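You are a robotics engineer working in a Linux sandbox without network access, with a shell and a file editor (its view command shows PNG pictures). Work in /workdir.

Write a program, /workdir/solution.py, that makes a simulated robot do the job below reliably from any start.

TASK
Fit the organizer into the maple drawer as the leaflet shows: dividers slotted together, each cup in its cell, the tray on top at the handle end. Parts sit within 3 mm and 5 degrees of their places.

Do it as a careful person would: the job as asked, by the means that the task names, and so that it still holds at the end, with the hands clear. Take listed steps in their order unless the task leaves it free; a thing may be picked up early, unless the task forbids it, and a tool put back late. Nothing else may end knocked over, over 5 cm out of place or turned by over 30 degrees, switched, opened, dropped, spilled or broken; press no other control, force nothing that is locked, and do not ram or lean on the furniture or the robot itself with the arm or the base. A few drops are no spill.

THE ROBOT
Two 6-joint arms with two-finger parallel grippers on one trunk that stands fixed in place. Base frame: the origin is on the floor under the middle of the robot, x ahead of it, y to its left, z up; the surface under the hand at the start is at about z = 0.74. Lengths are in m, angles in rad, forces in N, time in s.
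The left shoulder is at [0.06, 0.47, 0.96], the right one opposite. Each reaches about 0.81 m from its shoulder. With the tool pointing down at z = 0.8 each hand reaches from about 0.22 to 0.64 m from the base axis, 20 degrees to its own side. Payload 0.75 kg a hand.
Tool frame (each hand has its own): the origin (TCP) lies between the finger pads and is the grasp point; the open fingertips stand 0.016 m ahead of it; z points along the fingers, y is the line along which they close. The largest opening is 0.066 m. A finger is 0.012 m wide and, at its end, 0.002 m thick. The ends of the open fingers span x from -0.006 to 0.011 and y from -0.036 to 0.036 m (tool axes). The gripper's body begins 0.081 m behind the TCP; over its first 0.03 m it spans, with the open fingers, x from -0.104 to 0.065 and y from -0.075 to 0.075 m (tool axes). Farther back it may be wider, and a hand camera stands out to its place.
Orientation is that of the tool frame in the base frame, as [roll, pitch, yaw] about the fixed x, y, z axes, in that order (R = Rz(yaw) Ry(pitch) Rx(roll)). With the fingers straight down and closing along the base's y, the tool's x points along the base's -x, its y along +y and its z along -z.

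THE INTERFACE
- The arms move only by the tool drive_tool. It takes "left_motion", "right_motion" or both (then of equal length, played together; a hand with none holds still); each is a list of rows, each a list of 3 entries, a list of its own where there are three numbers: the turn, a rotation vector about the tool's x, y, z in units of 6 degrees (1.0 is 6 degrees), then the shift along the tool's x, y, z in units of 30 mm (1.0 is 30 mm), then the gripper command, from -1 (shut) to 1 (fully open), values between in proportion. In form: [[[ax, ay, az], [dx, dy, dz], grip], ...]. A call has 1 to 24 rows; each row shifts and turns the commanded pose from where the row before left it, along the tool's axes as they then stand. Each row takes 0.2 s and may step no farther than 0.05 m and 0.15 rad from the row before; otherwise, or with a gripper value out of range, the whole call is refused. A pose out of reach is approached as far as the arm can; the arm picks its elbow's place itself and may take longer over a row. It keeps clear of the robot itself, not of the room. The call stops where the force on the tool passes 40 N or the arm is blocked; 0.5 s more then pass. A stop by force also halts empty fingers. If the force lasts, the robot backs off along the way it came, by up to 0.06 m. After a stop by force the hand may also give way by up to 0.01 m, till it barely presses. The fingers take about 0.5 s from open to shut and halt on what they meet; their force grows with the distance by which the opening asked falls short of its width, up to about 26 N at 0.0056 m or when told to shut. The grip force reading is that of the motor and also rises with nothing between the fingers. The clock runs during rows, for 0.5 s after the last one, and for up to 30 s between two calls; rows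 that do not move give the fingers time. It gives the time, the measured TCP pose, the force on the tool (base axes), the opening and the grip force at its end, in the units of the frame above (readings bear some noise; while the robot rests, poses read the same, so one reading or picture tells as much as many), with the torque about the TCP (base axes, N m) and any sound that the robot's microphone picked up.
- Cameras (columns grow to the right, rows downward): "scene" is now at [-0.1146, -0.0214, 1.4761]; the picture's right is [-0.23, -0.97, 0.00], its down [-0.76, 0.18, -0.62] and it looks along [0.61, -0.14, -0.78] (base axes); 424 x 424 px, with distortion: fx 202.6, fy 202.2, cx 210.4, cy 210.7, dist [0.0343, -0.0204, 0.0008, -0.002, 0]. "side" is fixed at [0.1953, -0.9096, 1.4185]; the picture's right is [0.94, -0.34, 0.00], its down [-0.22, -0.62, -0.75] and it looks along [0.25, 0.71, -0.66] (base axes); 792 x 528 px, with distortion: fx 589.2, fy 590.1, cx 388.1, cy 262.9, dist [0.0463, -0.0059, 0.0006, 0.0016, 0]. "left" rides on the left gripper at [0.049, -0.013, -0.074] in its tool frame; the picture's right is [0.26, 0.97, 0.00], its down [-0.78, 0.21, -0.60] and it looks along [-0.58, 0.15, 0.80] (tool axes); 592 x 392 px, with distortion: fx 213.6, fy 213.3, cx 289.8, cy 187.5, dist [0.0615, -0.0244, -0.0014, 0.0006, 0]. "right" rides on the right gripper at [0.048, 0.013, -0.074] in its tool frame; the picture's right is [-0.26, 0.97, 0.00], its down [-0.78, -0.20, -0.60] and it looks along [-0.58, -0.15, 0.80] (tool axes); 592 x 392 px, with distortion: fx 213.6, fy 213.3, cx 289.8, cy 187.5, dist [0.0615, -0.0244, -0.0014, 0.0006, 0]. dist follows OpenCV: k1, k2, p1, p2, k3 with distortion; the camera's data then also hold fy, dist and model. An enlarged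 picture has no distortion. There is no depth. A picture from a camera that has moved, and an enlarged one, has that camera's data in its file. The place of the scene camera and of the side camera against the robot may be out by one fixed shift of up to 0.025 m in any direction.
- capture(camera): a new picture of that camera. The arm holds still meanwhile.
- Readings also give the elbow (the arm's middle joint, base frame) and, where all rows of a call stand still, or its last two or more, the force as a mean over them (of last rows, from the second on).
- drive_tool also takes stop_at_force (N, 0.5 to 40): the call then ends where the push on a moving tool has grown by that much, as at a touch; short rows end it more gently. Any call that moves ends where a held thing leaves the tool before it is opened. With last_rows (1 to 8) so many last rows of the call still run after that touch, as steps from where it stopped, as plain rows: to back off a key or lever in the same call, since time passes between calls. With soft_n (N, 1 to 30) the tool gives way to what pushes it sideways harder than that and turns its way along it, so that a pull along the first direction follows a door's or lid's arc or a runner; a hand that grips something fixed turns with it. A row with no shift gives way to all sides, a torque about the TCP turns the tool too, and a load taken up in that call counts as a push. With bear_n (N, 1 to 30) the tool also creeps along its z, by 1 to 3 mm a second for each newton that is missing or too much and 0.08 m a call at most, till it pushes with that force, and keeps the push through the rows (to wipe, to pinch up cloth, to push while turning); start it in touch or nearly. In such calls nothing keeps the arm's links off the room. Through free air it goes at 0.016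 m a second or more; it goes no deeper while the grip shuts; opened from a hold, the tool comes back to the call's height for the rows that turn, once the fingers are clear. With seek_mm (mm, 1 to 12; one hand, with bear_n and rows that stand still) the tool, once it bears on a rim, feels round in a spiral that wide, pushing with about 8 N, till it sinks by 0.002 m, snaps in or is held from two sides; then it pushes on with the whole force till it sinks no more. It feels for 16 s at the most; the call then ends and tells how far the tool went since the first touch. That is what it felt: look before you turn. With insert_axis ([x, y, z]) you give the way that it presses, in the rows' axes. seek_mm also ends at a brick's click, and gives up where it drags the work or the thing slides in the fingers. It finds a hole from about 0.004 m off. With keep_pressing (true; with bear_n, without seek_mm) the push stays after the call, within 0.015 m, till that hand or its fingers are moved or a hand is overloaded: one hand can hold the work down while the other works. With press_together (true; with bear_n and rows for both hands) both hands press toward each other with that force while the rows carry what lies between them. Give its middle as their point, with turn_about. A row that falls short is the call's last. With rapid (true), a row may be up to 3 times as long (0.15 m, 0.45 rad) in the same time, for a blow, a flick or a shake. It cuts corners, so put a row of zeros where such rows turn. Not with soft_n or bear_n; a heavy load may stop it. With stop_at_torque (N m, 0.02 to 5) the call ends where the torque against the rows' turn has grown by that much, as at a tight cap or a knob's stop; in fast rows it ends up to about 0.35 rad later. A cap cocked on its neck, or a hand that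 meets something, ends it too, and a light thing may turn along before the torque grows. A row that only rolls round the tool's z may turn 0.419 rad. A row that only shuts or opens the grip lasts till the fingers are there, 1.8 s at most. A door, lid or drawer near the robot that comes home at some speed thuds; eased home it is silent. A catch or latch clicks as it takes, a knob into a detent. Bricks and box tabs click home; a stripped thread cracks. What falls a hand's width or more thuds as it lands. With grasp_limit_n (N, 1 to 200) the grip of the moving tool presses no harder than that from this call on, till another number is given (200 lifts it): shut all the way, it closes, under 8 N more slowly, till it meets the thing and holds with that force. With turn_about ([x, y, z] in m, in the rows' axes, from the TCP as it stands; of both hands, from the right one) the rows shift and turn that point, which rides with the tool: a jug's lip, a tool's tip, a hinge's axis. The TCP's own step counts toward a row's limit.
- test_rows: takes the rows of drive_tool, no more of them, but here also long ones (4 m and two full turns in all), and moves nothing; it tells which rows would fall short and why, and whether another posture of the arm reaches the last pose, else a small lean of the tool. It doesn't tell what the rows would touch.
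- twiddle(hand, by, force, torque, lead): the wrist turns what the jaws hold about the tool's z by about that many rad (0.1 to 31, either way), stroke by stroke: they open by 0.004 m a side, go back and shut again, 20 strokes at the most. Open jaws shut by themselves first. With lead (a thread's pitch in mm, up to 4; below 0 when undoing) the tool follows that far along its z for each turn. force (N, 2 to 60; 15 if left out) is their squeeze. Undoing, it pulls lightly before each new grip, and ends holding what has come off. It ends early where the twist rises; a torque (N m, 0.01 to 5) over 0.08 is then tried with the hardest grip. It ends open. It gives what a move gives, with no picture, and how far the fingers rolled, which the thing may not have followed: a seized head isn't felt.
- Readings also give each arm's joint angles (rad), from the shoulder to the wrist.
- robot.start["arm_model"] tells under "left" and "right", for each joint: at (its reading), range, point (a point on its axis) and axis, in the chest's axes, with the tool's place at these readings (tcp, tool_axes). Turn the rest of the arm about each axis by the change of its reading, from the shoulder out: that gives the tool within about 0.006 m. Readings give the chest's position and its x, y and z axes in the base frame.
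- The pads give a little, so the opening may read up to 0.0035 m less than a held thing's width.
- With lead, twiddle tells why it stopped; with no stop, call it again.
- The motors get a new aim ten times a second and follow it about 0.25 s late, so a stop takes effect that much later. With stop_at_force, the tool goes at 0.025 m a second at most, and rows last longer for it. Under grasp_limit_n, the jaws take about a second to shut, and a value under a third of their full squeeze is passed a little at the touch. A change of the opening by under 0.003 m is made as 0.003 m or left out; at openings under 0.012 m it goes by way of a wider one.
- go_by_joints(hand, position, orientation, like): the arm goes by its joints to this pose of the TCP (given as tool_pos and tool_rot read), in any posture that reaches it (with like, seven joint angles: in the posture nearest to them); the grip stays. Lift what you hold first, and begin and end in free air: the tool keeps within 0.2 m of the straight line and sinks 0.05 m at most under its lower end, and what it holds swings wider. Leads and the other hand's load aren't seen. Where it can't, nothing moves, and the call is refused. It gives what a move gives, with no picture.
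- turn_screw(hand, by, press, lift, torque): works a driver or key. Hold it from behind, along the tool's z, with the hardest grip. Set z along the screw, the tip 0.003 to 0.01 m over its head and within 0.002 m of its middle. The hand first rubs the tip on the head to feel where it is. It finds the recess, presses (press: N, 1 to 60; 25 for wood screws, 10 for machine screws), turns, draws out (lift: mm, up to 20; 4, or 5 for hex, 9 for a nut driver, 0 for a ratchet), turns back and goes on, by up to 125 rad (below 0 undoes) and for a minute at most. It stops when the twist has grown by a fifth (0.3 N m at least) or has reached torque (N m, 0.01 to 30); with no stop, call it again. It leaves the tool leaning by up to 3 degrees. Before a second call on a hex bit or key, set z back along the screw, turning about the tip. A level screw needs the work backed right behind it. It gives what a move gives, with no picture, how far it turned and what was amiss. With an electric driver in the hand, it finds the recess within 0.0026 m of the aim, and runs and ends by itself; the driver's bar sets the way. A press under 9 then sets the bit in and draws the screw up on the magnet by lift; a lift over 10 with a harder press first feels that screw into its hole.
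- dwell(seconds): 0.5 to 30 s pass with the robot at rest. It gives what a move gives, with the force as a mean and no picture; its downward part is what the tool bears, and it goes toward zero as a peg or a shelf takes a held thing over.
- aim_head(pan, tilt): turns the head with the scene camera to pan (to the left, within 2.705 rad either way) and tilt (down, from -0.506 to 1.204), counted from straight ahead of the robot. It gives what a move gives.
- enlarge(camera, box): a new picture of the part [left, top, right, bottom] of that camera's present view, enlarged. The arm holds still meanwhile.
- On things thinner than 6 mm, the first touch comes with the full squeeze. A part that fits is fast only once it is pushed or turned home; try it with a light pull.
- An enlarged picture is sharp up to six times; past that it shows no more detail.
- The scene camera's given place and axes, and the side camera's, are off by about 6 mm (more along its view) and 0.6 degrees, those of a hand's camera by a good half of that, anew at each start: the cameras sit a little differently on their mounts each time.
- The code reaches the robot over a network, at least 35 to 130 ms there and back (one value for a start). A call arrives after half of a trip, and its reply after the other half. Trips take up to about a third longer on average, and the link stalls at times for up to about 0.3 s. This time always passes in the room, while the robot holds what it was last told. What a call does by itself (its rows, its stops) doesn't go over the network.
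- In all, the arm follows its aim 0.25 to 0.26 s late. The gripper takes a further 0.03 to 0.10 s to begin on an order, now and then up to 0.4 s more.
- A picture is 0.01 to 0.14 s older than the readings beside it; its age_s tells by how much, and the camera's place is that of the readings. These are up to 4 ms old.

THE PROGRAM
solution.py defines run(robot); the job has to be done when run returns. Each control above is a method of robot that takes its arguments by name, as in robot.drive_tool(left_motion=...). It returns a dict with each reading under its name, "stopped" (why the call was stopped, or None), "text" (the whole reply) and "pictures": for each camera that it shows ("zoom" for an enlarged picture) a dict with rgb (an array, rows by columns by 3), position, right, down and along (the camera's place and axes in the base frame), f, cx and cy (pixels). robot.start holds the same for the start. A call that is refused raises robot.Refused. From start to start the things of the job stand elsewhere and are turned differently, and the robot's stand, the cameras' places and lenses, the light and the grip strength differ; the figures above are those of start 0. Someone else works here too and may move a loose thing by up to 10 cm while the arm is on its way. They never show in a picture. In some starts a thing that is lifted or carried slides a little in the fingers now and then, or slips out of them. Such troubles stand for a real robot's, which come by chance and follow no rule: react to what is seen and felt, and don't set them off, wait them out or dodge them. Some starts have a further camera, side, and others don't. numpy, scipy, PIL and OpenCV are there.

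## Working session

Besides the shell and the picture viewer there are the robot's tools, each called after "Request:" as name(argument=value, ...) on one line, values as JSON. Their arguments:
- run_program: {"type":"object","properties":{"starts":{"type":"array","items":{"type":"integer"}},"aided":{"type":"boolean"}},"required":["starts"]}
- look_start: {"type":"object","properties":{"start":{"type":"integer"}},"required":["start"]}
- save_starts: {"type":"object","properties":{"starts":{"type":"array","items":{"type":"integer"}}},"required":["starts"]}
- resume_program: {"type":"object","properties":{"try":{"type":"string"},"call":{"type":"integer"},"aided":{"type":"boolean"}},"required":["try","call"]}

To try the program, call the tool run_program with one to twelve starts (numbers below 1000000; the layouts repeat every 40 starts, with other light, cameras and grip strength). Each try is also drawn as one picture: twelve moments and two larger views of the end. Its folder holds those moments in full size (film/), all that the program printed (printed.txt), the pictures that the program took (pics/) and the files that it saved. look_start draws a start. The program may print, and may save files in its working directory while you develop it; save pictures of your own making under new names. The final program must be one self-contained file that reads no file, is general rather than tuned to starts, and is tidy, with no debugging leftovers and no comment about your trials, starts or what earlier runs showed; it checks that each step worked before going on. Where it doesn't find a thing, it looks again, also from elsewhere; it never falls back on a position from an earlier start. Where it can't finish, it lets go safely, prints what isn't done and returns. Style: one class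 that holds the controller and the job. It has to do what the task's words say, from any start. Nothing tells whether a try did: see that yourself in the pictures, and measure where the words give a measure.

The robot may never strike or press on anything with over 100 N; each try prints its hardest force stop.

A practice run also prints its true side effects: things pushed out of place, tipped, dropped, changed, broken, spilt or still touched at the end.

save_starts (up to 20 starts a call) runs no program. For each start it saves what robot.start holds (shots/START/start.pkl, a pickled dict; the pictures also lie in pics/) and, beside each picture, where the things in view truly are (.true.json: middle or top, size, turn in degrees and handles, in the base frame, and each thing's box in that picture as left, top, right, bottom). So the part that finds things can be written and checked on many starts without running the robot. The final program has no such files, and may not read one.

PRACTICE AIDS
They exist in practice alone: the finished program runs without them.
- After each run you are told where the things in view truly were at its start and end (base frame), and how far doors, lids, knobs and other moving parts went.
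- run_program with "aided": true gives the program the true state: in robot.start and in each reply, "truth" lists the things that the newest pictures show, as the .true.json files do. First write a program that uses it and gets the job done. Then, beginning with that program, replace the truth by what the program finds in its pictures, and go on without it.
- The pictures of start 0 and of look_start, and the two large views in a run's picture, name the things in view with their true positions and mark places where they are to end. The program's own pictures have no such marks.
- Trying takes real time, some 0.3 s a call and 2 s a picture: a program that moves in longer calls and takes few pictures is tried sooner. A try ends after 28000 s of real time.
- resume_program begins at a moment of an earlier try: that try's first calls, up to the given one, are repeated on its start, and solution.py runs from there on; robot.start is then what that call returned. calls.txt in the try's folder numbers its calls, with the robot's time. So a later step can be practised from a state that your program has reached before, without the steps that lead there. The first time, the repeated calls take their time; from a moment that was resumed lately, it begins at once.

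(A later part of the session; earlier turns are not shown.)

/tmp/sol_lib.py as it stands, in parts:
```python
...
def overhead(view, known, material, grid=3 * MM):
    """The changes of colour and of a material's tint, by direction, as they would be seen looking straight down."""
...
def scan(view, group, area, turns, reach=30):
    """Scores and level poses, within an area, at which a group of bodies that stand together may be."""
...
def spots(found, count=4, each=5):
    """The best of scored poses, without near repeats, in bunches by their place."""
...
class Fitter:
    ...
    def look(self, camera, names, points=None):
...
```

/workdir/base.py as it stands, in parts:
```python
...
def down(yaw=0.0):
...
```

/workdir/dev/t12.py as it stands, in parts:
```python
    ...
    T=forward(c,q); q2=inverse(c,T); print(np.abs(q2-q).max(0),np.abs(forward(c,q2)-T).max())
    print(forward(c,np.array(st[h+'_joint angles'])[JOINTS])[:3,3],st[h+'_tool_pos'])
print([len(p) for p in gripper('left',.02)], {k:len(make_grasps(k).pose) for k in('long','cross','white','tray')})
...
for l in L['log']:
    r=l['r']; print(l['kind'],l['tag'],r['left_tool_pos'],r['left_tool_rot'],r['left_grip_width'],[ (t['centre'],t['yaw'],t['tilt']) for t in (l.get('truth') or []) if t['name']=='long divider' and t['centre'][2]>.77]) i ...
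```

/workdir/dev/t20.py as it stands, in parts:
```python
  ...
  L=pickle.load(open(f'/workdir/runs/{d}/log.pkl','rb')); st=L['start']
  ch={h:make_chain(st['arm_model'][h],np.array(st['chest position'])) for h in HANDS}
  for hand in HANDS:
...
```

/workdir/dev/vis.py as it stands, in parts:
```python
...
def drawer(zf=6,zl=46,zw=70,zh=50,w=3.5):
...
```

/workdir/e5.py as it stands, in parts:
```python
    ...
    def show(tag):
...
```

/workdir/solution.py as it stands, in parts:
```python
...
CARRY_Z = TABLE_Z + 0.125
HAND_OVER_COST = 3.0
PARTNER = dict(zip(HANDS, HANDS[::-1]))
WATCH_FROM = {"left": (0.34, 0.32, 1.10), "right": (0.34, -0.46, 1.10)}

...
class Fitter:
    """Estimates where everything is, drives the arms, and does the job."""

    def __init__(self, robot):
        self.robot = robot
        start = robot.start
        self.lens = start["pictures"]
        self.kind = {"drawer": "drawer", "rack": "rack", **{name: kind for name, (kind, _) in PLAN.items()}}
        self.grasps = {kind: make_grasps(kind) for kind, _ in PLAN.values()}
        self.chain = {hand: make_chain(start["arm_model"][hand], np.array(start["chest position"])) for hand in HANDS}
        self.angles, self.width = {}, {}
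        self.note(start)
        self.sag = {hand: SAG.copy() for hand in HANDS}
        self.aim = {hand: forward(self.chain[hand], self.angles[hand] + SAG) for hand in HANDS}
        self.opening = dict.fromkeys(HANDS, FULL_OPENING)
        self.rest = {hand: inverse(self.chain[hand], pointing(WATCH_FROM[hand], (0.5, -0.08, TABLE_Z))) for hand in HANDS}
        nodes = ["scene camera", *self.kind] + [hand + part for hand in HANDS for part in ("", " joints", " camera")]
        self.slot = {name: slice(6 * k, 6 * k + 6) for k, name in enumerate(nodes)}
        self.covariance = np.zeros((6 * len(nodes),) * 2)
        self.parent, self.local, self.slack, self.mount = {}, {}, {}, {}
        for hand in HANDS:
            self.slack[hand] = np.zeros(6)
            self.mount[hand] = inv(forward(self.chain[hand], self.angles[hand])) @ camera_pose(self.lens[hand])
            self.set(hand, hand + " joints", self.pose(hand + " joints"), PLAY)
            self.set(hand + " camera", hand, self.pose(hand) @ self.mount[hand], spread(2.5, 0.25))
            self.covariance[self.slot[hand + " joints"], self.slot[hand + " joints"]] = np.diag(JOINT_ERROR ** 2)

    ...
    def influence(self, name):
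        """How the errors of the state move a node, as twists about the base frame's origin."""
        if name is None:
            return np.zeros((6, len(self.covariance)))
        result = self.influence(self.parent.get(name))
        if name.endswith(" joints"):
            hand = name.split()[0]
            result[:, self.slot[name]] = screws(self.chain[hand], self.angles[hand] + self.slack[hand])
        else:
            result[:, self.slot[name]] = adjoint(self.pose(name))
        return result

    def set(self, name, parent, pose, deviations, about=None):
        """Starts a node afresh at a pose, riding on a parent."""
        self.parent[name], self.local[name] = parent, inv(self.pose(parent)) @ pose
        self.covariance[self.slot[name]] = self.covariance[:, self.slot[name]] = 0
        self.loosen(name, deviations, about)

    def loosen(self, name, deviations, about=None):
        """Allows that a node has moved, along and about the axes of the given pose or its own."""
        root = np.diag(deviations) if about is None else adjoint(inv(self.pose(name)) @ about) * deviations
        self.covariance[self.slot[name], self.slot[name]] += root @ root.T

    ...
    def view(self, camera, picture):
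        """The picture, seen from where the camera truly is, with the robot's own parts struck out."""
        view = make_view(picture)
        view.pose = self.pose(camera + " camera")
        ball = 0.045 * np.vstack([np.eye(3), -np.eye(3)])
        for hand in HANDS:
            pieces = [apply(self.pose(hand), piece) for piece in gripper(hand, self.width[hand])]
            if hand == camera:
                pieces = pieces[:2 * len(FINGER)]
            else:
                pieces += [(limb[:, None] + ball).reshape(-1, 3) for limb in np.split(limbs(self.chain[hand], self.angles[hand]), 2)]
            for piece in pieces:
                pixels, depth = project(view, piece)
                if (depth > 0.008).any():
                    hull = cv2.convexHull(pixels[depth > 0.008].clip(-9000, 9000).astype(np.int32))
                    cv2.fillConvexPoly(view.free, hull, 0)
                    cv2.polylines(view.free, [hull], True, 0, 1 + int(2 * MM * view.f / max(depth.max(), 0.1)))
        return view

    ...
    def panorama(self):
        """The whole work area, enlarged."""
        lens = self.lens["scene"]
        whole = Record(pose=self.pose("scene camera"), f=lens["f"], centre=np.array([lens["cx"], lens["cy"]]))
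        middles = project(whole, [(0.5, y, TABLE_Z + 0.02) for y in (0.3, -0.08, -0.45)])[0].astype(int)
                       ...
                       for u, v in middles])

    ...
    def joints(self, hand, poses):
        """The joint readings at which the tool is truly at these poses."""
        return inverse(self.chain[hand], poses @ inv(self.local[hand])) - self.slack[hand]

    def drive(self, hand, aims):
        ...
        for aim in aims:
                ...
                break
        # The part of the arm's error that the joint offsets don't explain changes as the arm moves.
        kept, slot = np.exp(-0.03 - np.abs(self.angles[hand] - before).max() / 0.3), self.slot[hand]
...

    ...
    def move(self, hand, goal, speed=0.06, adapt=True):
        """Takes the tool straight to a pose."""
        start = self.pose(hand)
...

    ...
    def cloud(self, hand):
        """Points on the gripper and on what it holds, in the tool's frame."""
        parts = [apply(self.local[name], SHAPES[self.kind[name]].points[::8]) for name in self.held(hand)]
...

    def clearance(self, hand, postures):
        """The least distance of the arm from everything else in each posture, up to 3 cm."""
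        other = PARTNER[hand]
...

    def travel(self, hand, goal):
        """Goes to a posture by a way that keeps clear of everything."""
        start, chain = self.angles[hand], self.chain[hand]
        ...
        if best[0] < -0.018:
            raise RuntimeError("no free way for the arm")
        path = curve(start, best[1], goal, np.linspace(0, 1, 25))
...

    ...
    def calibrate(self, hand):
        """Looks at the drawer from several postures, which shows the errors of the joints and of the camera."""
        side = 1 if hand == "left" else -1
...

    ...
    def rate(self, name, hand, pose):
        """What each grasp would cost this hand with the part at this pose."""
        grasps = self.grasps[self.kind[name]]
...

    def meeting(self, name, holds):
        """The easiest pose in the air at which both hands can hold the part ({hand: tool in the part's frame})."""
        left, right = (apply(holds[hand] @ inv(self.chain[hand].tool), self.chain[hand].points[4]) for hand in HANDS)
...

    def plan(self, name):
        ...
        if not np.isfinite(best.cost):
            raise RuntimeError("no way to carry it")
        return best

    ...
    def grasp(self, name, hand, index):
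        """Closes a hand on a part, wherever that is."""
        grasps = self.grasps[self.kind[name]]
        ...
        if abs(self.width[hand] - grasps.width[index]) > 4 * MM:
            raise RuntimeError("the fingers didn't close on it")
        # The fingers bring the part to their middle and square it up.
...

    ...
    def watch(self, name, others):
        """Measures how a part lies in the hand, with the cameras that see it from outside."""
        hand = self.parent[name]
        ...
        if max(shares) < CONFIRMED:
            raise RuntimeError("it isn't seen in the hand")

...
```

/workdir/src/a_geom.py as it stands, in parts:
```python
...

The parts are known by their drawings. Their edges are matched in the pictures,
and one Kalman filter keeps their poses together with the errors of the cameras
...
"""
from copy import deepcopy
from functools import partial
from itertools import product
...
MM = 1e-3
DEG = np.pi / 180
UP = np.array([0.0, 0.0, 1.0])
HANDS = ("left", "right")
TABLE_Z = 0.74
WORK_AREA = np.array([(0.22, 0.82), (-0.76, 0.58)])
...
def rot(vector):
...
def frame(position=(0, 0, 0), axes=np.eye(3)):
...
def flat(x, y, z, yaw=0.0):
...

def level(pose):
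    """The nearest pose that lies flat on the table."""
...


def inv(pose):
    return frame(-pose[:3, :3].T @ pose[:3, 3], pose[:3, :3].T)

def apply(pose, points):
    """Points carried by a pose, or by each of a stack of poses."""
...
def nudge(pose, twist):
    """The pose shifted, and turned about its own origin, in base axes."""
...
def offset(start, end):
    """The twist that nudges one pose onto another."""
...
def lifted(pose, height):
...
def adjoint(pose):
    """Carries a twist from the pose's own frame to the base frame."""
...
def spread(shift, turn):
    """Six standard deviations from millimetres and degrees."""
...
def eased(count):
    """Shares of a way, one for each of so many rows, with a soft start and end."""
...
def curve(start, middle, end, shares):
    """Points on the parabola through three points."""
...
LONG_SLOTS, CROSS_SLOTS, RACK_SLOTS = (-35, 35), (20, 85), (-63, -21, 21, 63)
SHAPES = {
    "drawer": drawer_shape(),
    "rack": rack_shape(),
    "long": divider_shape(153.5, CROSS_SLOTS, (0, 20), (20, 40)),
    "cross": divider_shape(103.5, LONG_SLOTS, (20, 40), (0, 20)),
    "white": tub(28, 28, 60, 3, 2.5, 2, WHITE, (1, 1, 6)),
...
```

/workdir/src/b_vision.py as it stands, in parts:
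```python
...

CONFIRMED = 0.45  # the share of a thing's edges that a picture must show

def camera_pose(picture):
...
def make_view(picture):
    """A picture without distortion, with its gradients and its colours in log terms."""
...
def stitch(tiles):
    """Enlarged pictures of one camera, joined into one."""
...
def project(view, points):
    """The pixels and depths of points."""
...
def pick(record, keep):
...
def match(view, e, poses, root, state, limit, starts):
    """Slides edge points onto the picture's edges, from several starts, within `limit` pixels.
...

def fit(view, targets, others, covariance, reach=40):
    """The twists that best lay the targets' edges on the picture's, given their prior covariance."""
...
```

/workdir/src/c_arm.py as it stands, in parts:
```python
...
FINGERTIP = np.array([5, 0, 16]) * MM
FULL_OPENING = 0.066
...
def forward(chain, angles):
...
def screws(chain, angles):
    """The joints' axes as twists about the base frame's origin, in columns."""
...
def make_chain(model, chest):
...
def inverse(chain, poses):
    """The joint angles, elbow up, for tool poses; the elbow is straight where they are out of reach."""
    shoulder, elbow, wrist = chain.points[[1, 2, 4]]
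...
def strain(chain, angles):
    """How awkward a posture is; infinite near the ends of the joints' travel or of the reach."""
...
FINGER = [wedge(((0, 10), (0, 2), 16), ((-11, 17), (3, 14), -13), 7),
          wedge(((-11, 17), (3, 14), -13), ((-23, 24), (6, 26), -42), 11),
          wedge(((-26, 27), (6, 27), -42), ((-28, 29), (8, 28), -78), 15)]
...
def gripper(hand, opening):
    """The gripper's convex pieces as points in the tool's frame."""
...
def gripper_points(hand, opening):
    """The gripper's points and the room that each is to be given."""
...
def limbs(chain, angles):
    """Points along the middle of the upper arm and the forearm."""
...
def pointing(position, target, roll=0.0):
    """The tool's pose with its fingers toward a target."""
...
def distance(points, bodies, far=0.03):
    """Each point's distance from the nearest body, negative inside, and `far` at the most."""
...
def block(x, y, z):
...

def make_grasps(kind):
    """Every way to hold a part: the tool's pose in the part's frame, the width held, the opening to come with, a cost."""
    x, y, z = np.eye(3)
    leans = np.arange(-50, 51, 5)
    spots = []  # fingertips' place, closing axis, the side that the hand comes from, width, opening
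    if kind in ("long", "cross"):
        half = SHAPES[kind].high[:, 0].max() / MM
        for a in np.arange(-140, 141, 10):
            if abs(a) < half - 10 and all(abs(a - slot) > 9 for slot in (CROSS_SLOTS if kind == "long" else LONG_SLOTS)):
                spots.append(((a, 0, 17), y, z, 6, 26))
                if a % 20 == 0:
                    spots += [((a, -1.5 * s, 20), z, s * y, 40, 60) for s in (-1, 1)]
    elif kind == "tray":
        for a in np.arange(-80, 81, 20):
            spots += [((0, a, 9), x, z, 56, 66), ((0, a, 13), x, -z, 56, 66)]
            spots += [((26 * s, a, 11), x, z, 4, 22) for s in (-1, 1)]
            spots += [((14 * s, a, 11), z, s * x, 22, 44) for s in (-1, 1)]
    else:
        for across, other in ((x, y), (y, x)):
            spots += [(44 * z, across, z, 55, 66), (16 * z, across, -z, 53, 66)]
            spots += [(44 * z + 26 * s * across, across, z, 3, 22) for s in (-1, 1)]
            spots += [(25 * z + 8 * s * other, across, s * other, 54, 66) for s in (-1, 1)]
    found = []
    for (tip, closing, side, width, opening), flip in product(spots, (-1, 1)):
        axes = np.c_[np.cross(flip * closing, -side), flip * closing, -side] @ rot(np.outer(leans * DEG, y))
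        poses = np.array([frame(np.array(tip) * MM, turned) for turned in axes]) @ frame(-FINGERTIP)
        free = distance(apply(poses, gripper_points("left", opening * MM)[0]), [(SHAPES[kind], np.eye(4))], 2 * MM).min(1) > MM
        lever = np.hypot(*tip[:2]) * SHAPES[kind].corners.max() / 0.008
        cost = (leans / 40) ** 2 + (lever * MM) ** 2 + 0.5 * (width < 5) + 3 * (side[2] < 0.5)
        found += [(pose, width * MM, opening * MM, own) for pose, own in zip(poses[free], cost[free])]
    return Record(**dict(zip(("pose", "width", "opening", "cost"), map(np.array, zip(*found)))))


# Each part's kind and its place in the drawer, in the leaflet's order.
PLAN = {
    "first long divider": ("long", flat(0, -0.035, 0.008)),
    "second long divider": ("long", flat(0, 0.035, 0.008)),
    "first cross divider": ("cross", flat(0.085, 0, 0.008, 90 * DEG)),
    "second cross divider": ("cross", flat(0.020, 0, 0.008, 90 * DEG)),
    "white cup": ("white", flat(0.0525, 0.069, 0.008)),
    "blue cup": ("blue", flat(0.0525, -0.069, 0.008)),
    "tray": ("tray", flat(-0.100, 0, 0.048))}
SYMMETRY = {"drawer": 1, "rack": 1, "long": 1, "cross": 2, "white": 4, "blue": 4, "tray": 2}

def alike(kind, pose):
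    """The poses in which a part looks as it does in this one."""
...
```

```bash
cd /workdir && python - <<'E'
p='src/c_arm.py'; s=open(p).read()
a=s.index('def make_grasps(kind):'); b=s.index("# Each part's kind")
s=s[:a]+'''def make_grasps(kind):
    """Every way to hold a part: the tool's pose in the part's frame, the width held, the opening to come with, a cost."""
    x, y, z = np.eye(3)
    leans = np.arange(-50, 51, 5)
    places = []  # the fingertips' place, the closing axis, the side that the hand comes from, width, opening
    if kind in DIVIDERS:
        half = SHAPES[kind].high[:, 0].max() / MM
        for a in np.arange(-140, 141, 10):
            if abs(a) < half - 10 and all(abs(a - slot) > 9 for slot in (CROSS_SLOTS if kind == "long" else LONG_SLOTS)):
                places.append(((a, 0, 17), y, z, 6, 26))
                if a % 20 == 0:
                    places += [((a, 0, 23), y, -z, 6, 26)] + [((a, -1.5 * s, 20), z, s * y, 40, 60) for s in (-1, 1)]
    elif kind == "tray":
        for a in np.arange(-80, 81, 20):
            places += [((0, a, 9), x, z, 56, 66), ((0, a, 13), x, -z, 56, 66)]
            places += [((26 * s, a, 11), x, z, 4, 22) for s in (-1, 1)]
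            places += [((14 * s, a, 11), z, s * x, 22, 44) for s in (-1, 1)]
    else:
        for across, other in ((x, y), (y, x)):
            places += [(44 * z, across, z, 55, 66), (16 * z, across, -z, 53, 66)]
            places += [(44 * z + 26 * s * across + a * other, across, z, 3, 22) for s in (-1, 1) for a in (-8, 0, 8)]
            places += [(25 * z + 8 * s * other, across, s * other, 54, 66) for s in (-1, 1)]
    found = []
    for (tip, closing, side, width, opening), flip in product(places, (-1, 1)):
        axes = np.c_[np.cross(flip * closing, -side), flip * closing, -side] @ rot(np.outer(leans * DEG, y))
        poses = np.array([frame(np.array(tip) * MM, turned) for turned in axes]) @ frame(-FINGERTIP)
        free = distance(apply(poses, gripper_points("left", opening * MM)[0]), [(SHAPES[kind], np.eye(4))], 2 * MM).min(1) > MM
        lever = np.hypot(*tip[:2]) * SHAPES[kind].corners.max() / 0.008
        cost = (leans / 40) ** 2 + (lever * MM) ** 2 + 0.5 * (width < 5) + 3 * (side[2] < 0.5)
        found += [(pose, width * MM, opening * MM, own) for pose, own in zip(poses[free], cost[free])]
    return Record(**dict(zip(("pose", "width", "opening", "cost"), map(np.array, zip(*found)))))


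def make_touches(kind, end):
    """Ways to set the shut fingertips on a divider's top near one end, in the form of grasps."""
    half = SHAPES[kind].high[:, 0].max()
    choices = np.array(list(product((0.4, 0.6, 0.8), (0, 0.3, 0.6), *[np.arange(8) * np.pi / 4] * 2)))
    poses = []
    for share, lean, way, roll in choices:
        axes = rot(lean * np.array([np.cos(way), np.sin(way), 0])) @ np.diag([-1.0, 1, -1]) @ rot(UP * roll)
        poses.append(frame((end * share * half, 0, 0.04), axes) @ frame(-FINGERTIP))
    cost = 3 * (1 - choices[:, 0]) + 4 * choices[:, 1] ** 2 + np.cos(choices[:, 3]) ** 2
    return Record(pose=np.array(poses), opening=np.zeros(len(poses)), cost=cost)


def attitudes(kind, fallen):
    """How a thing may rest on a level surface: upright, or rolled over about its length."""
    axis, step = np.eye(3)[int(kind == "tray")], 45 if kind in DIVIDERS else 90
    last = 360 if kind == "long" else 181
    turned = [frame(axes=rot(axis * angle * DEG)) for angle in (range(0, last, step) if fallen else [0])]
    base = 0 if kind in STANDS else 3 * MM
    return [lifted(pose, base - apply(pose, SHAPES[kind].corners)[:, 2].min()) for pose in turned]


'''+s[b:]
s=s.replace('''SYMMETRY = {''','''DIVIDERS = ("long", "cross")
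STANDS = {"drawer": np.array([(0.3, 0.7), (-0.35, 0.2)]), "rack": np.array([(0.3, 0.7), (0.0, 0.55)])}
SYMMETRY = {''')
open(p,'w').write(s)
E
cat > src/d_robot.py <<'E'


# ---------------------------------------------------------------- the robot at work

# A joint stops short of its aim, and droops, by about this much (rad); the second row is per metre of reach.
FRICTION = np.array([[5.0, 2.0, 7.5, 2.3, 2.0, 6.5], [0, 27.0, 0, 0, 0, 0]]) * 1e-3
DROOP = np.array([[0, 0, 6.0, 0, 0, 0], [0, 50.0, 0, 0, 0, 0]]) * 1e-3
JOINT_ERROR = np.array([0.03, 0.025, 0.035, 0.06, 0.05, 0.04])
PLAY = spread(0.4, 0.17)
EMPTY = 1.2 * MM
BACK_OFF = frame((0, 0, -0.06))
CARRY = 0.125  # heights over the table
LINER_TOP = 0.048
HAND_OVER_COST = 3.0
PARTNER = dict(zip(HANDS, HANDS[::-1]))
WATCH_FROM = {"left": (0.34, 0.32, 1.10), "right": (0.34, -0.46, 1.10)}
ESTIMATE = ("parent", "local", "slack", "covariance")


class Fitter:
    """Estimates where everything is, drives the arms, and does the job.

    A step that doesn't work out raises RuntimeError; `work` then tries again from what it sees."""

    def __init__(self, robot):
        self.robot = robot
        start = robot.start
        self.lens = start["pictures"]
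        self.kind = {"drawer": "drawer", "rack": "rack", **{name: kind for name, (kind, _) in PLAN.items()}}
        self.grasps = {kind: make_grasps(kind) for kind, _ in PLAN.values()}
        self.chain = {hand: make_chain(start["arm_model"][hand], np.array(start["chest position"])) for hand in HANDS}
        self.rest = {hand: inverse(self.chain[hand], pointing(WATCH_FROM[hand], (0.5, -0.08, TABLE_Z))) for hand in HANDS}
        self.angles, self.width, self.grip, self.aim, self.trim, self.doubt = {}, {}, {}, {}, {}, {}
        self.opening = dict.fromkeys(HANDS, FULL_OPENING)
        self.note(start)
        nodes = ["scene camera", *self.kind] + [hand + part for hand in HANDS for part in ("", " joints", " camera")]
        self.slot = {name: slice(6 * k, 6 * k + 6) for k, name in enumerate(nodes)}
        self.covariance = np.zeros((6 * len(nodes),) * 2)
        self.parent, self.local, self.slack, self.mount = {}, {}, {}, {}
        for hand in HANDS:
            self.slack[hand], self.trim[hand], self.doubt[hand] = np.zeros(6), np.zeros((2, 6)), np.eye(18) * 0.003 ** 2
            self.reckon_aim(hand)
            self.mount[hand] = inv(forward(self.chain[hand], self.angles[hand])) @ camera_pose(self.lens[hand])
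            self.set(hand, hand + " joints", self.pose(hand + " joints"), PLAY)
            self.set(hand + " camera", hand, self.pose(hand) @ self.mount[hand], spread(2.5, 0.25))
            self.covariance[self.slot[hand + " joints"], self.slot[hand + " joints"]] = np.diag(JOINT_ERROR ** 2)
        self.lost = {"drawer", "rack", "white cup", "blue cup", "tray"}
        for name in self.lost:
            self.set(name, None, np.eye(4), np.zeros(6))
        for name, slot in zip(PLAN, (21, 63, -63, -21)):
            self.set(name, "rack", flat(0, slot * MM, 6 * MM), spread([2, 0.4, 0.2], [1.2, 0.1, 0.3]))
        self.keep_out = [block((-1, 2), (-2, 2), (0, TABLE_Z - 2 * MM)), block((-1, 0.185), (-2, 2), (0, 0.84))]
        self.eyes = ["scene"]

    # ------------------------------------------------------------ the estimate: a tree of poses

    def pose(self, name):
        if name is None:
            return np.eye(4)
        if name.endswith(" joints"):
            hand = name.split()[0]
            return forward(self.chain[hand], self.angles[hand] + self.slack[hand])
        return self.pose(self.parent[name]) @ self.local[name]

    def influence(self, name):
        """How the errors of the state move a node, as twists about the base frame's origin."""
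        if name is None:
            return np.zeros((6, len(self.covariance)))
        result = self.influence(self.parent.get(name))
        if name.endswith(" joints"):
            hand = name.split()[0]
            result[:, self.slot[name]] = screws(self.chain[hand], self.angles[hand] + self.slack[hand])
        else:
            result[:, self.slot[name]] = adjoint(self.pose(name))
        return result

    def set(self, name, parent, pose, deviations, about=None):
        """Starts a node afresh at a pose, riding on a parent."""
        self.parent[name], self.local[name] = parent, inv(self.pose(parent)) @ pose
        self.covariance[self.slot[name]] = self.covariance[:, self.slot[name]] = 0
        self.loosen(name, deviations, about)

    def loosen(self, name, deviations, about=None):
        """Allows that a node has moved, along and about the axes of the given pose or its own."""
        root = np.diag(deviations) if about is None else adjoint(inv(self.pose(name)) @ about) * deviations
        self.covariance[self.slot[name], self.slot[name]] += root @ root.T

    def correct(self, change):
        for name, slot in self.slot.items():
            if name in self.local:
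                self.local[name] = self.local[name] @ nudge(np.eye(4), change[slot])
            elif name.endswith(" joints"):
                self.slack[name.split()[0]] += change[slot]

    def forget(self, name):
        self.set(name, None, self.pose(name), np.zeros(6))
        self.lost.add(name)

    def known(self, *but):
        return [name for name in self.kind if name not in but and not {name, self.parent[name]} & self.lost]

    def riders(self, parent):
        return [name for name in PLAN if self.parent[name] == parent]

    def bodies(self, names):
        return [(SHAPES[self.kind[name]], self.pose(name)) for name in names]

    def corners(self, *names):
        return np.vstack([apply(pose, shape.corners) for shape, pose in self.bodies(names)])

    # ------------------------------------------------------------ looking

    def whole_view(self, camera):
        lens = self.lens[camera]
        return Record(pose=self.pose(camera + " camera"), f=lens["f"], centre=np.array([lens["cx"], lens["cy"]]),
                      size=np.array(lens["rgb"].shape[1::-1]))

    def shoot(self, camera, box=None):
        """A picture, or an enlarged part of one."""
        if box is None:
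            picture = self.robot.capture(camera=camera)["pictures"][camera]
        else:
            picture = self.robot.enlarge(camera=camera, box=np.round(box).astype(int).tolist())["pictures"]["zoom"]
        if camera in HANDS:
            self.angles[camera] = inverse(self.chain[camera], camera_pose(picture) @ inv(self.mount[camera]))
        return picture

    def close_ups(self, cameras, points):
        """Pictures enlarged to the given points, from those of the cameras that face them."""
        pictures = {}
        for camera in cameras:
            whole = self.whole_view(camera)
            pixels = project(whole, points)[0].clip(0, whole.size)
            if np.ptp(pixels, axis=0).min() > 4:
                half = np.clip(((np.ptp(pixels, axis=0) + 12) / whole.size).max(), 1 / 6, 1) * whole.size / 2
                middle = np.clip((pixels.min(0) + pixels.max(0)) / 2, half, whole.size - half)
                pictures[camera] = self.shoot(camera, np.r_[middle - half, middle + half])
        return pictures

    def panorama(self):
        """The whole work area, enlarged."""
        whole = self.whole_view("scene")
        middles = project(whole, [(0.5, y, TABLE_Z + 0.02) for y in (0.3, -0.08, -0.45)])[0].round().clip(64, whole.size - 64)
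        return stitch([self.shoot("scene", np.r_[middle - 64, middle + 64]) for middle in middles])

    def view(self, camera, picture):
        """The picture, seen from where the camera truly is, with the robot's own parts struck out."""
        view = make_view(picture)
        view.pose = self.pose(camera + " camera")
        ball = 0.045 * np.vstack([np.eye(3), -np.eye(3)])
        for hand in HANDS:
            pieces = [apply(self.pose(hand), piece) for piece in gripper(hand, self.width[hand])]
            if hand == camera:
                pieces = pieces[:2 * len(FINGER)]
            else:
                pieces += [(limb[:, None] + ball).reshape(-1, 3) for limb in np.split(limbs(self.chain[hand], self.angles[hand]), 2)]
            for piece in pieces:
                pixels, depth = project(view, piece)
                if (depth > 0.008).any():
                    hull = cv2.convexHull(pixels[depth > 0.008].clip(-9000, 9000).astype(np.int32))
                    cv2.fillConvexPoly(view.free, hull, 0)
                    cv2.polylines(view.free, [hull], True, 0, 1 + int(2 * MM * view.f / max(depth.max(), 0.1)))
        return view

    def measure(self, camera, view, names, reach=40):
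        """Corrects the estimate by a view. Gives the share of each thing's edges that it shows, and the merit of the match."""
        shares, merit = {}, 0.0
        for attempt in range(3):
            view.pose, eye = self.pose(camera + " camera"), self.influence(camera + " camera")
            slope = np.vstack([adjoint(frame(-self.pose(name)[:3, 3])) @ (self.influence(name) - eye) for name in names])
            prior = slope @ self.covariance @ slope.T + 1e-10 * np.eye(len(slope))
            found = fit(view, self.bodies(names), self.bodies(self.known(*names)), prior, reach)
            if found is None:
                break
            shares.update((name, share) for name, share, count in zip(names, found.share, found.count) if count >= 10)
            confirmed = [name for name in names if shares.get(name, 1) > CONFIRMED]
            if len(confirmed) < len(names):
                names = confirmed
                if names:
                    continue
                break
            gain, merit = self.covariance @ slope.T, dict(zip(names, found.merit))
            self.correct(gain @ np.linalg.solve(prior, found.twist))
            if attempt < 2 and np.abs(found.twist.reshape(-1, 6) / spread(12, 1.5)).max() > 1:
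                reach = 3
                continue
            self.covariance -= gain @ np.linalg.solve(np.eye(len(slope)) + found.information @ prior, found.information) @ gain.T
            self.covariance = (self.covariance + self.covariance.T) / 2
            break
        return shares, merit or {}

    def weigh(self, pictures, names, guesses, reach=40):
        """Tries guesses about the first of these things on pictures, and keeps the first that no later one clearly beats.

        Gives for each thing the shares of its edges that the pictures show."""
        views = {camera: self.view(camera, picture) for camera, picture in pictures.items()}
        start, best = {key: vars(self)[key] for key in ESTIMATE}, None
        for guess in guesses:
            vars(self).update(deepcopy(start))
            guess()
            results = [self.measure(camera, view, names, reach) for camera, view in views.items()]
            merit = sum(merits.get(name, 0) for _, merits in results for name in [names[0], *self.riders(names[0])])
            if best is None or merit > 1.05 * best.merit + 2:
                best = Record(merit=merit, results=results, estimate={key: vars(self)[key] for key in ESTIMATE})
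        vars(self).update(best.estimate)
        return {name: [shares[name] for shares, _ in best.results if name in shares] or [0] for name in names}

    # ------------------------------------------------------------ moving

    def note(self, reply):
        for hand in HANDS:
            turn = Rotation.from_euler("xyz", reply[hand + "_tool_rot"]).as_matrix()
            self.angles[hand] = inverse(self.chain[hand], frame(reply[hand + "_tool_pos"], turn))
            self.width[hand] = reply[hand + "_grip_width"]

    def joints(self, hand, poses):
        """The joint readings at which the tool is truly at these poses."""
        return inverse(self.chain[hand], poses @ inv(self.local[hand])) - self.slack[hand]

    def command(self, hand, postures, ways):
        """The poses to command so that joints which come these ways (-1 to 1) stop in these postures."""
        points = limbs(self.chain[hand], postures)
        reach = np.linalg.norm(points[..., -1, :2] - points[..., 0, :2], axis=-1, keepdims=True)
        droop, friction = (table[0] + reach * table[1] + trim for table, trim in zip((DROOP, FRICTION), self.trim[hand]))
        return forward(self.chain[hand], postures - droop + ways * np.maximum(friction, 0))

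    def reckon_aim(self, hand):
        """Takes the commanded pose, which no reading gives, to be about where the arm rests."""
        self.aim[hand] = self.command(hand, self.angles[hand], 0)
        root = adjoint(frame(self.aim[hand][:3, 3])) * spread(6, 1)
        self.doubt[hand][:6] = self.doubt[hand][:, :6] = 0
        self.doubt[hand][:6, :6] = root @ root.T

    def learn(self, hand, goal, way, travel):
        """Corrects the reckoned aim, the droop and the friction by how far from its goal the arm has stopped."""
        doubt = self.doubt[hand]
        doubt += np.diag(np.repeat([0, 0.003, 0.0012], 6) ** 2) * (0.05 + min(travel / 0.5, 1))
        slope = np.c_[np.linalg.pinv(screws(self.chain[hand], goal)), np.eye(6), -np.diag(way)]
        noise = np.diag((0.0025 + 0.02 * (1 - np.abs(way))) ** 2)
        gain = doubt @ slope.T @ np.linalg.inv(slope @ doubt @ slope.T + noise)
        change = (gain @ (self.angles[hand] - goal)).reshape(3, 6)
        doubt -= gain @ slope @ doubt
        self.aim[hand] = nudge(np.eye(4), change[0]) @ self.aim[hand]
        self.trim[hand] += change[1:]

    def drive(self, hand, aims):
        """Plays commanded poses as rows."""
        rows, before = [], self.angles[hand]
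        for aim in aims:
            step = offset(np.eye(4), inv(self.aim[hand]) @ aim)
            count = int(max(np.linalg.norm(step[:3]) / 0.045, np.linalg.norm(step[3:]) / 0.14)) + 1
            for k in range(count):
                shift = rot(-step[3:] * k / count) @ step[:3] / count
                rows.append([(step[3:] / count / (6 * DEG)).tolist(), (shift / 0.03).tolist(), 2 * self.opening[hand] / FULL_OPENING - 1])
            self.aim[hand] = aim
        for first in range(0, len(rows), 24):
            reply = self.robot.drive_tool(**{hand + "_motion": rows[first:first + 24]})
            self.note(reply)
            trouble = reply["stopped"] or ("out of reach" in reply["text"] and "the arm fell short")
            if trouble:
                self.reckon_aim(hand)
                break
        # The part of the arm's error that the joint offsets don't explain changes as the arm moves.
        kept, slot = np.exp(-0.03 - np.abs(self.angles[hand] - before).max() / 0.3), self.slot[hand]
        self.local[hand] = nudge(np.eye(4), kept * offset(np.eye(4), self.local[hand]))
        self.covariance[slot] *= kept
        self.covariance[:, slot] *= kept
        self.loosen(hand, PLAY * np.sqrt(1 - kept ** 2))
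        for name in PLAN:
            if self.width.get(self.parent[name], 1) < EMPTY:
                self.forget(name)
                trouble = "it slipped out of the fingers"
        if trouble:
            raise RuntimeError(trouble)

    def follow(self, hand, postures, free=True):
        """Leads the joints through postures, one to a row; learns from the result if nothing is touched."""
        steps = np.diff(np.vstack([self.angles[hand], postures]), axis=0)
        travel = np.abs(steps).max(1, keepdims=True) + 1e-9
        ways = np.clip(steps / travel * travel.sum() / 1.2e-3, -1, 1)
        aims = self.command(hand, postures, ways)
        self.drive(hand, [*aims, aims[-1], aims[-1]])
        if free:
            moved = np.abs(steps[-3:].sum(0)) > 1.2e-3
            self.learn(hand, postures[-1], ways[-1] * moved, travel.sum())

    def move(self, hand, goal, speed=0.07, free=True):
        """Takes the tool straight to a pose."""
        start = self.pose(hand)
        twist = offset(start, goal)
        count = int(max(np.linalg.norm(twist[:3]), 0.2 * np.linalg.norm(twist[3:])) / speed / 0.2) + 2
        self.follow(hand, self.joints(hand, np.array([nudge(start, twist * share) for share in eased(count)])), free)

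    def steer(self, hand, goal, points, tolerance, tries=5):
        """Moves till points that ride with the tool are within a tolerance (mm, level and upright) of where the goal has them."""
        points = apply(inv(self.pose(hand)), points)
        for _ in range(tries):
            miss = (apply(goal, points) - apply(self.pose(hand), points)) / MM
            if np.linalg.norm(miss / np.repeat(tolerance, (2, 1)), axis=1).max() < 1:
                break
            self.move(hand, goal)

    def jaws(self, hand, opening):
        if opening != self.opening[hand]:
            self.opening[hand] = opening
            self.drive(hand, [self.aim[hand]] * 2)

    def obstacles(self, *but):
        return self.keep_out + self.bodies(self.known(*but))

    def cloud(self, hand):
        """Points on the gripper and on what it holds, in the tool's frame."""
        parts = [apply(self.local[name], SHAPES[self.kind[name]].points[::8]) for name in self.riders(hand)]
        return np.vstack([gripper_points(hand, self.width[hand])[0], *parts])

    def clearance(self, hand, postures):
        """The least distance of the arm from everything else in each posture, up to 3 cm."""
        other = PARTNER[hand]
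        points = apply(forward(self.chain[hand], postures + self.slack[hand]), self.cloud(hand))
        gap = distance(points, self.obstacles(*self.riders(hand))).min(-1)
        for theirs, room in ((apply(self.pose(other), self.cloud(other)), 0.0), (limbs(self.chain[other], self.angles[other]), 0.06)):
            tree = cKDTree(theirs)
            for mine, own in ((points, 0.0), (limbs(self.chain[hand], postures), 0.06)):
                gap = np.minimum(gap, tree.query(mine, distance_upper_bound=0.03 + room + own)[0].min(-1) - room - own)
        return gap

    def travel(self, hand, goal):
        """Goes to a posture by a way that keeps clear of everything."""
        start, chain, shares = self.angles[hand], self.chain[hand], np.linspace(0, 1, 25)
        ends = self.clearance(hand, np.array([start, goal]))
        need = np.minimum(0.025, np.interp(shares, [0, 0.15, 0.85, 1], [ends[0] - MM, 0.025, 0.025, ends[1] - MM]))
        random = np.random.default_rng(0)
        middle = forward(chain, (start + goal) / 2)
        bends = [(start + goal) / 2]
        bends += [inverse(chain, nudge(middle, np.r_[-0.3 * rise, 0, rise, 0, 0, 0] + random.normal(size=6) * spread(400, 60) * rise))
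                  for rise in np.linspace(0.03, 0.25, 60)]
        best = -np.inf, None
        for bend in bends:
            path = curve(start, bend, goal, shares)
            if np.isfinite(strain(chain, path[3:-3])).all():
                best = max(best, ((self.clearance(hand, path) - need).min(), bend), key=lambda entry: entry[0])
                if best[0] >= 0:
                    break
        if best[0] < -0.018:
            raise RuntimeError("no free way for the arm")
        length = np.abs(np.diff(curve(start, best[1], goal, shares), axis=0) * [1.3, 1.3, 1.3, 1, 1, 0.7]).max(1).sum()
        self.follow(hand, curve(start, best[1], goal, eased(int(length / (0.085 if self.riders(hand) else 0.11)) + 3)))

    def retire(self, hand):
        """Takes a hand away from the work, to where it watches from."""
        if np.abs(self.angles[hand] - self.rest[hand]).max() > 0.15:
            if self.riders(hand):
                self.lift(hand)
            elif self.pose(hand)[2, 3] < TABLE_Z + CARRY or self.clearance(hand, self.angles[hand][None])[0] < 0.02:
                self.move(hand, self.pose(hand) @ BACK_OFF)
            self.travel(hand, self.rest[hand])

    def lift(self, hand):
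        """Raises what a hand holds clear of everything on the table."""
        rise = TABLE_Z + CARRY - self.corners(*self.riders(hand))[:, 2].min()
        if rise > 0.01:
            self.move(hand, lifted(self.pose(hand), rise))
E
cat > src/e_job.py <<'E'

    # ------------------------------------------------------------ finding the things

    def locate(self, name, camera, picture, fallen):
        """Searches a picture for a lost thing, and takes the likeliest places under a closer look."""
        kind, names = self.kind[name], [name, *self.riders(name)]
        group = [(shape, inv(self.pose(name)) @ pose) for shape, pose in self.bodies(names)]
        view = self.view(camera, picture)
        blank = self.known(*STANDS) if fallen else self.known()
        above = overhead(view, self.bodies(blank), SHAPES[kind].material[0])
        found = []
        for attitude in attitudes(kind, fallen):
            turns = np.arange(0, 360 / (1 if fallen else SYMMETRY[kind]), 10 if "cup" in name else 3) * DEG
            placed = [(shape, attitude @ pose) for shape, pose in group]
            found += [(score, pose @ attitude) for score, pose in scan(above, placed, STANDS.get(kind, WORK_AREA), turns)]
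        for poses in spots(found):
            guesses, points = [], []
            for pose, rise in product(poses, (0.0, 0.05) if fallen else (0.0,)):
                ray = view.pose[:3, 3] - pose[:3, 3]
                pose = frame(ray * rise / ray[2]) @ pose
                if name in STANDS:
                    doubt = spread([25, 25, 0.3], [0.05, 0.05, 3]), None
                else:
                    middle = apply(pose, SHAPES[kind].corners).mean(0)
                    doubt = spread([5, 5, 25 if fallen else 5], 12 if fallen else 6), pointing(middle, middle - ray)
                guesses.append(partial(self.set, name, None, pose, *doubt))
                points += [apply(pose @ local, shape.corners) for shape, local in group]
            before = deepcopy({key: vars(self)[key] for key in ESTIMATE})
            shares = self.weigh(self.close_ups(self.eyes, np.vstack(points)), names, guesses, 40 if fallen else 14)[name]
            if np.mean(sorted(shares)[-2:]) > FOUND:
                self.lost.remove(name)
                return
            vars(self).update(before)

    def survey(self, *wanted):
        """Looks for the lost things; for the wanted ones also with the hands' cameras, and fallen over."""
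        for camera in self.eyes:
            if self.lost & set(wanted):
                for hand in HANDS:
                    self.retire(hand)
                picture = self.panorama() if camera == "scene" else self.shoot(camera)
                for name in self.kind:
                    if name in self.lost and (name in wanted or camera == "scene" and "drawer" not in self.lost and len(self.eyes) > 1):
                        self.locate(name, camera, picture, False)
                for name in PLAN:
                    if name in self.lost and name in wanted:
                        self.locate(name, camera, picture, True)
        if self.lost & set(wanted):
            raise RuntimeError("no sight of the " + " or the ".join(self.lost & set(wanted)))

    def calibrate(self, hand):
        """Looks at the drawer from several postures, which shows the errors of the joints and of the camera."""
        side, centre = 1 if hand == "left" else -1, self.pose("drawer")[:3, 3]
        stay = partial(self.loosen, "drawer", np.zeros(6))
        shares = self.weigh(self.close_ups([hand], self.corners("drawer") * 2 - centre), ["drawer"], [stay])["drawer"]
        for x, y, z, roll in ((0.34, 0.28, 1.04, 1.7), (0.50, 0.22, 1.04, 0.0), (0.45, 0.04, 1.0, 0.9), (0.32, 0.05, 1.0, -2.0)):
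            posture = self.joints(hand, pointing((x, side * y - 0.06, z), centre))
            posture[5] = -side * roll
            if np.isfinite(strain(self.chain[hand], posture)):
                self.travel(hand, posture)
                shares += self.weigh({hand: self.shoot(hand)}, ["drawer"], [stay])["drawer"]
        self.retire(hand)
        if sorted(shares)[1] < FOUND:
            self.forget("drawer")
            raise RuntimeError("the hand's camera doesn't see the drawer where it should")
        self.eyes.append(hand)

    def prepare(self, attempt):
        """Finds the drawer, and sets the cameras right by it."""
        if self.eyes == ["scene"]:
            for hand in HANDS:
                self.travel(hand, self.rest[hand])
            self.robot.aim_head(pan=-0.12 + 0.2 * np.sin(2 * attempt), tilt=0.85)
            self.set("scene camera", None, camera_pose(self.shoot("scene")), spread(15, 0.5))
        self.survey("drawer")
        if self.eyes == ["scene"]:
            behind = self.corners("drawer")
            self.keep_out[2:] = [block((behind[:, 0].max() + 0.07, 2), behind[:, 1].mean() + np.array([-0.3, 0.3]), (0, 1.02))]
        for hand in HANDS:
            if hand not in self.eyes:
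                self.calibrate(hand)

    # ------------------------------------------------------------ planning

    def rate(self, name, hand, pose, grasps, spare=0.0):
        """What each grasp would cost this hand with the part at this pose."""
        tools = pose @ grasps.pose
        stops = np.array([tools, tools @ BACK_OFF, lifted(tools, TABLE_Z + CARRY - pose[2, 3])])
        cost = strain(self.chain[hand], self.joints(hand, stops)).mean(0)
        for opening in set(grasps.opening):
            chosen = np.isfinite(cost) & (grasps.opening == opening)
            points, room = gripper_points(hand, opening)
            gap = (distance(apply(tools[chosen], points), self.obstacles(name), 0.014) - room).min(1) + spare
            cost[chosen] += np.where(gap > 0, (np.maximum(6 * MM - gap, 0) / (4 * MM)) ** 2, np.inf)
        return cost

    def puts(self, name, hand, grasps, spare=0.0):
        """For each grasp, the cost of the best way to put the part in, and the pose at which it is let go."""
        kind, place = PLAN[name]
        places = alike(kind, place)
        costs = [self.rate(name, hand, self.pose("drawer") @ place, grasps, spare) for place in places]
        if kind != "tray" and np.min(costs) > 4:
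            # Where the hand can't go all the way, the part is let slide down the rest.
            places += [lifted(place, 0.022) for place in places]
            costs += [self.rate(name, hand, self.pose("drawer") @ place, grasps, spare) + 8 for place in places[len(costs):]]
        return np.min(costs, 0) + grasps.cost, np.array(places)[np.argmin(costs, 0)]

    def meeting(self, name, holds):
        """The easiest pose in the air at which both hands can hold the part ({hand: tool in the part's frame})."""
        left, right = (apply(holds[hand] @ inv(self.chain[hand].tool), self.chain[hand].points[4]) for hand in HANDS)
        across = Rotation.align_vectors([[0, 1, 0]], [left - right])[0].as_matrix()
        turns = Rotation.from_euler("yxz", list(product(range(0, 360, 15), (-20, 0, 20), (-40, -20, 0, 20, 40))), degrees=True)
        poses = np.array([frame(-turn @ (left + right) / 2, turn) for turn in turns.as_matrix() @ across])
        places = np.array([frame(place) for place in product((0.3, 0.38), (-0.08, 0, 0.08), (1.05, 1.12, 1.19))])
        poses = (places[:, None] @ poses).reshape(-1, 4, 4)
        corners = apply(poses, SHAPES[self.kind[name]].corners)
        poses = poses[(corners[..., 2].min(1) > TABLE_Z + CARRY + 0.03) & (np.abs(corners[..., 0] - 0.4).max(1) < 0.18)]
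        cost = 5 * (poses[:, 2, 3] - TABLE_Z - CARRY)
        for hand, hold in holds.items():
            cost += strain(self.chain[hand], self.joints(hand, np.array([poses @ hold, poses @ hold @ BACK_OFF]))).mean(0)
            cost += 1 + (poses @ hold)[:, 2, 2]
        return (cost.min(), poses[cost.argmin()]) if len(cost) else (np.inf, None)

    def exchange(self, name, giver, firsts, first_costs, second_costs, best):
        """The cheapest hand-over from one of the giver's grasps to one of the other hand's, if it beats the best plan so far."""
        hand, seconds = PARTNER[giver], self.grasps[self.kind[name]]
        order = np.argsort(first_costs)[:400]
        clouds = np.array([apply(firsts.pose[j], gripper_points(giver, firsts.opening[j])[0][::3]) for j in order])
        pairs = []
        for k in np.argsort(second_costs)[:1000 if len(order) == 1 else 60]:
            if second_costs[k] + first_costs.min() + HAND_OVER_COST < best.cost:
                tree = cKDTree(apply(seconds.pose[k], gripper_points(hand, seconds.opening[k])[0]))
                gap = tree.query(clouds, distance_upper_bound=0.05)[0].min(1)
                cost = second_costs[k] + first_costs[order] + np.where(gap > 0.02, (np.maximum(0.04 - gap, 0) / 0.015) ** 2, np.inf)
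                pairs += [(cost[j] + HAND_OVER_COST, order[j], k) for j in np.argsort(cost)[:3]]
        for cost, j, k in sorted(pairs)[:12]:
            if cost < best.cost:
                more, pose = self.meeting(name, {giver: firsts.pose[j], hand: seconds.pose[k]})
                if cost + 0.5 * more < best.cost:
                    best = Record(cost=cost + 0.5 * more, hand=giver, grasp=pick(firsts, j), second=pick(seconds, k), meeting=pose)
        return best

    def plan(self, name):
        """Chooses the hand and grasp that take a part to its place, with a hand-over on the way if that is better."""
        grasps, holder = self.grasps[self.kind[name]], self.parent[name]
        if holder in HANDS:
            starts = {holder: (self.holding(holder), np.zeros(1), 2 * MM)}
        else:
            starts = {hand: (grasps, self.rate(name, hand, self.pose(name), grasps), 0.0) for hand in HANDS}
        best, puts = Record(cost=np.inf), {}
        for hand, (own, picks, spare) in starts.items():
            puts[hand], places = self.puts(name, hand, own, spare)
            k = np.argmin(picks + puts[hand])
            if picks[k] + puts[hand][k] < best.cost:
                best = Record(cost=picks[k] + puts[hand][k], hand=hand, grasp=pick(own, k), place=places[k], meeting=None)
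        for giver, (own, picks, _) in starts.items():
            if picks.min() + HAND_OVER_COST + 2 * (giver == holder) < best.cost:
                costs = puts[PARTNER[giver]] if PARTNER[giver] in puts else self.puts(name, PARTNER[giver], grasps)[0]
                # A grasp that can't put the part in may still serve to hand it back.
                costs = np.minimum(costs, 40 + grasps.cost)
                best = self.exchange(name, giver, own, picks + 0.5 * own.cost + 2 * (giver == holder), costs, best)
        if not np.isfinite(best.cost):
            raise RuntimeError("no way to carry it")
        return best

    # ------------------------------------------------------------ handling

    def holding(self, hand):
        """The grasp that a hand has, as it truly turned out."""
        hold = inv(self.local[self.riders(hand)[0]])
        return Record(pose=hold[None], opening=np.array([self.grip[hand].opening]), cost=np.zeros(1))

    def slips(self, name):
        """Guesses at how far a part has slid and turned between the fingers."""
        pads = self.pose(self.parent[name]) @ frame(FINGERTIP / 2)
        return [partial(self.loosen, name, spread([slide, 0.1, slide], [0.2, 1.2 * slide, 0.2]), pads) for slide in (1.5, 10)]

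    def confirm(self, name, cameras):
        """Makes sure that a part is still where it is taken to be, or else follows it."""
        parent = self.parent[name]
        if parent in HANDS:
            names, guesses = [name], self.slips(name)
        else:
            names = [parent, *self.riders(parent)] if parent else [name]
            guesses = [partial(self.loosen, names[0], spread([shift, shift, 0], [0, 0, shift / 2])) for shift in (0.3, 15)]
        shares = self.weigh(self.close_ups(cameras, self.corners(*names)), names, guesses)
        for thing, least in ((names[0], FOUND), (name, CONFIRMED)):
            if max(shares[thing]) < least:
                if parent not in HANDS:
                    self.forget(thing)
                raise RuntimeError(f"the {thing} isn't where it was")

    def grasp(self, name, hand, grasp):
        """Closes a hand on a part, wherever that is."""
        self.jaws(hand, grasp.opening)
        self.travel(hand, self.joints(hand, self.pose(name) @ grasp.pose @ BACK_OFF))
        for back, tolerance, cameras in ((0.03, (2, 4), ("scene", hand)), (0.0, (1.3, 2.5), (hand,))):
            self.confirm(name, cameras)
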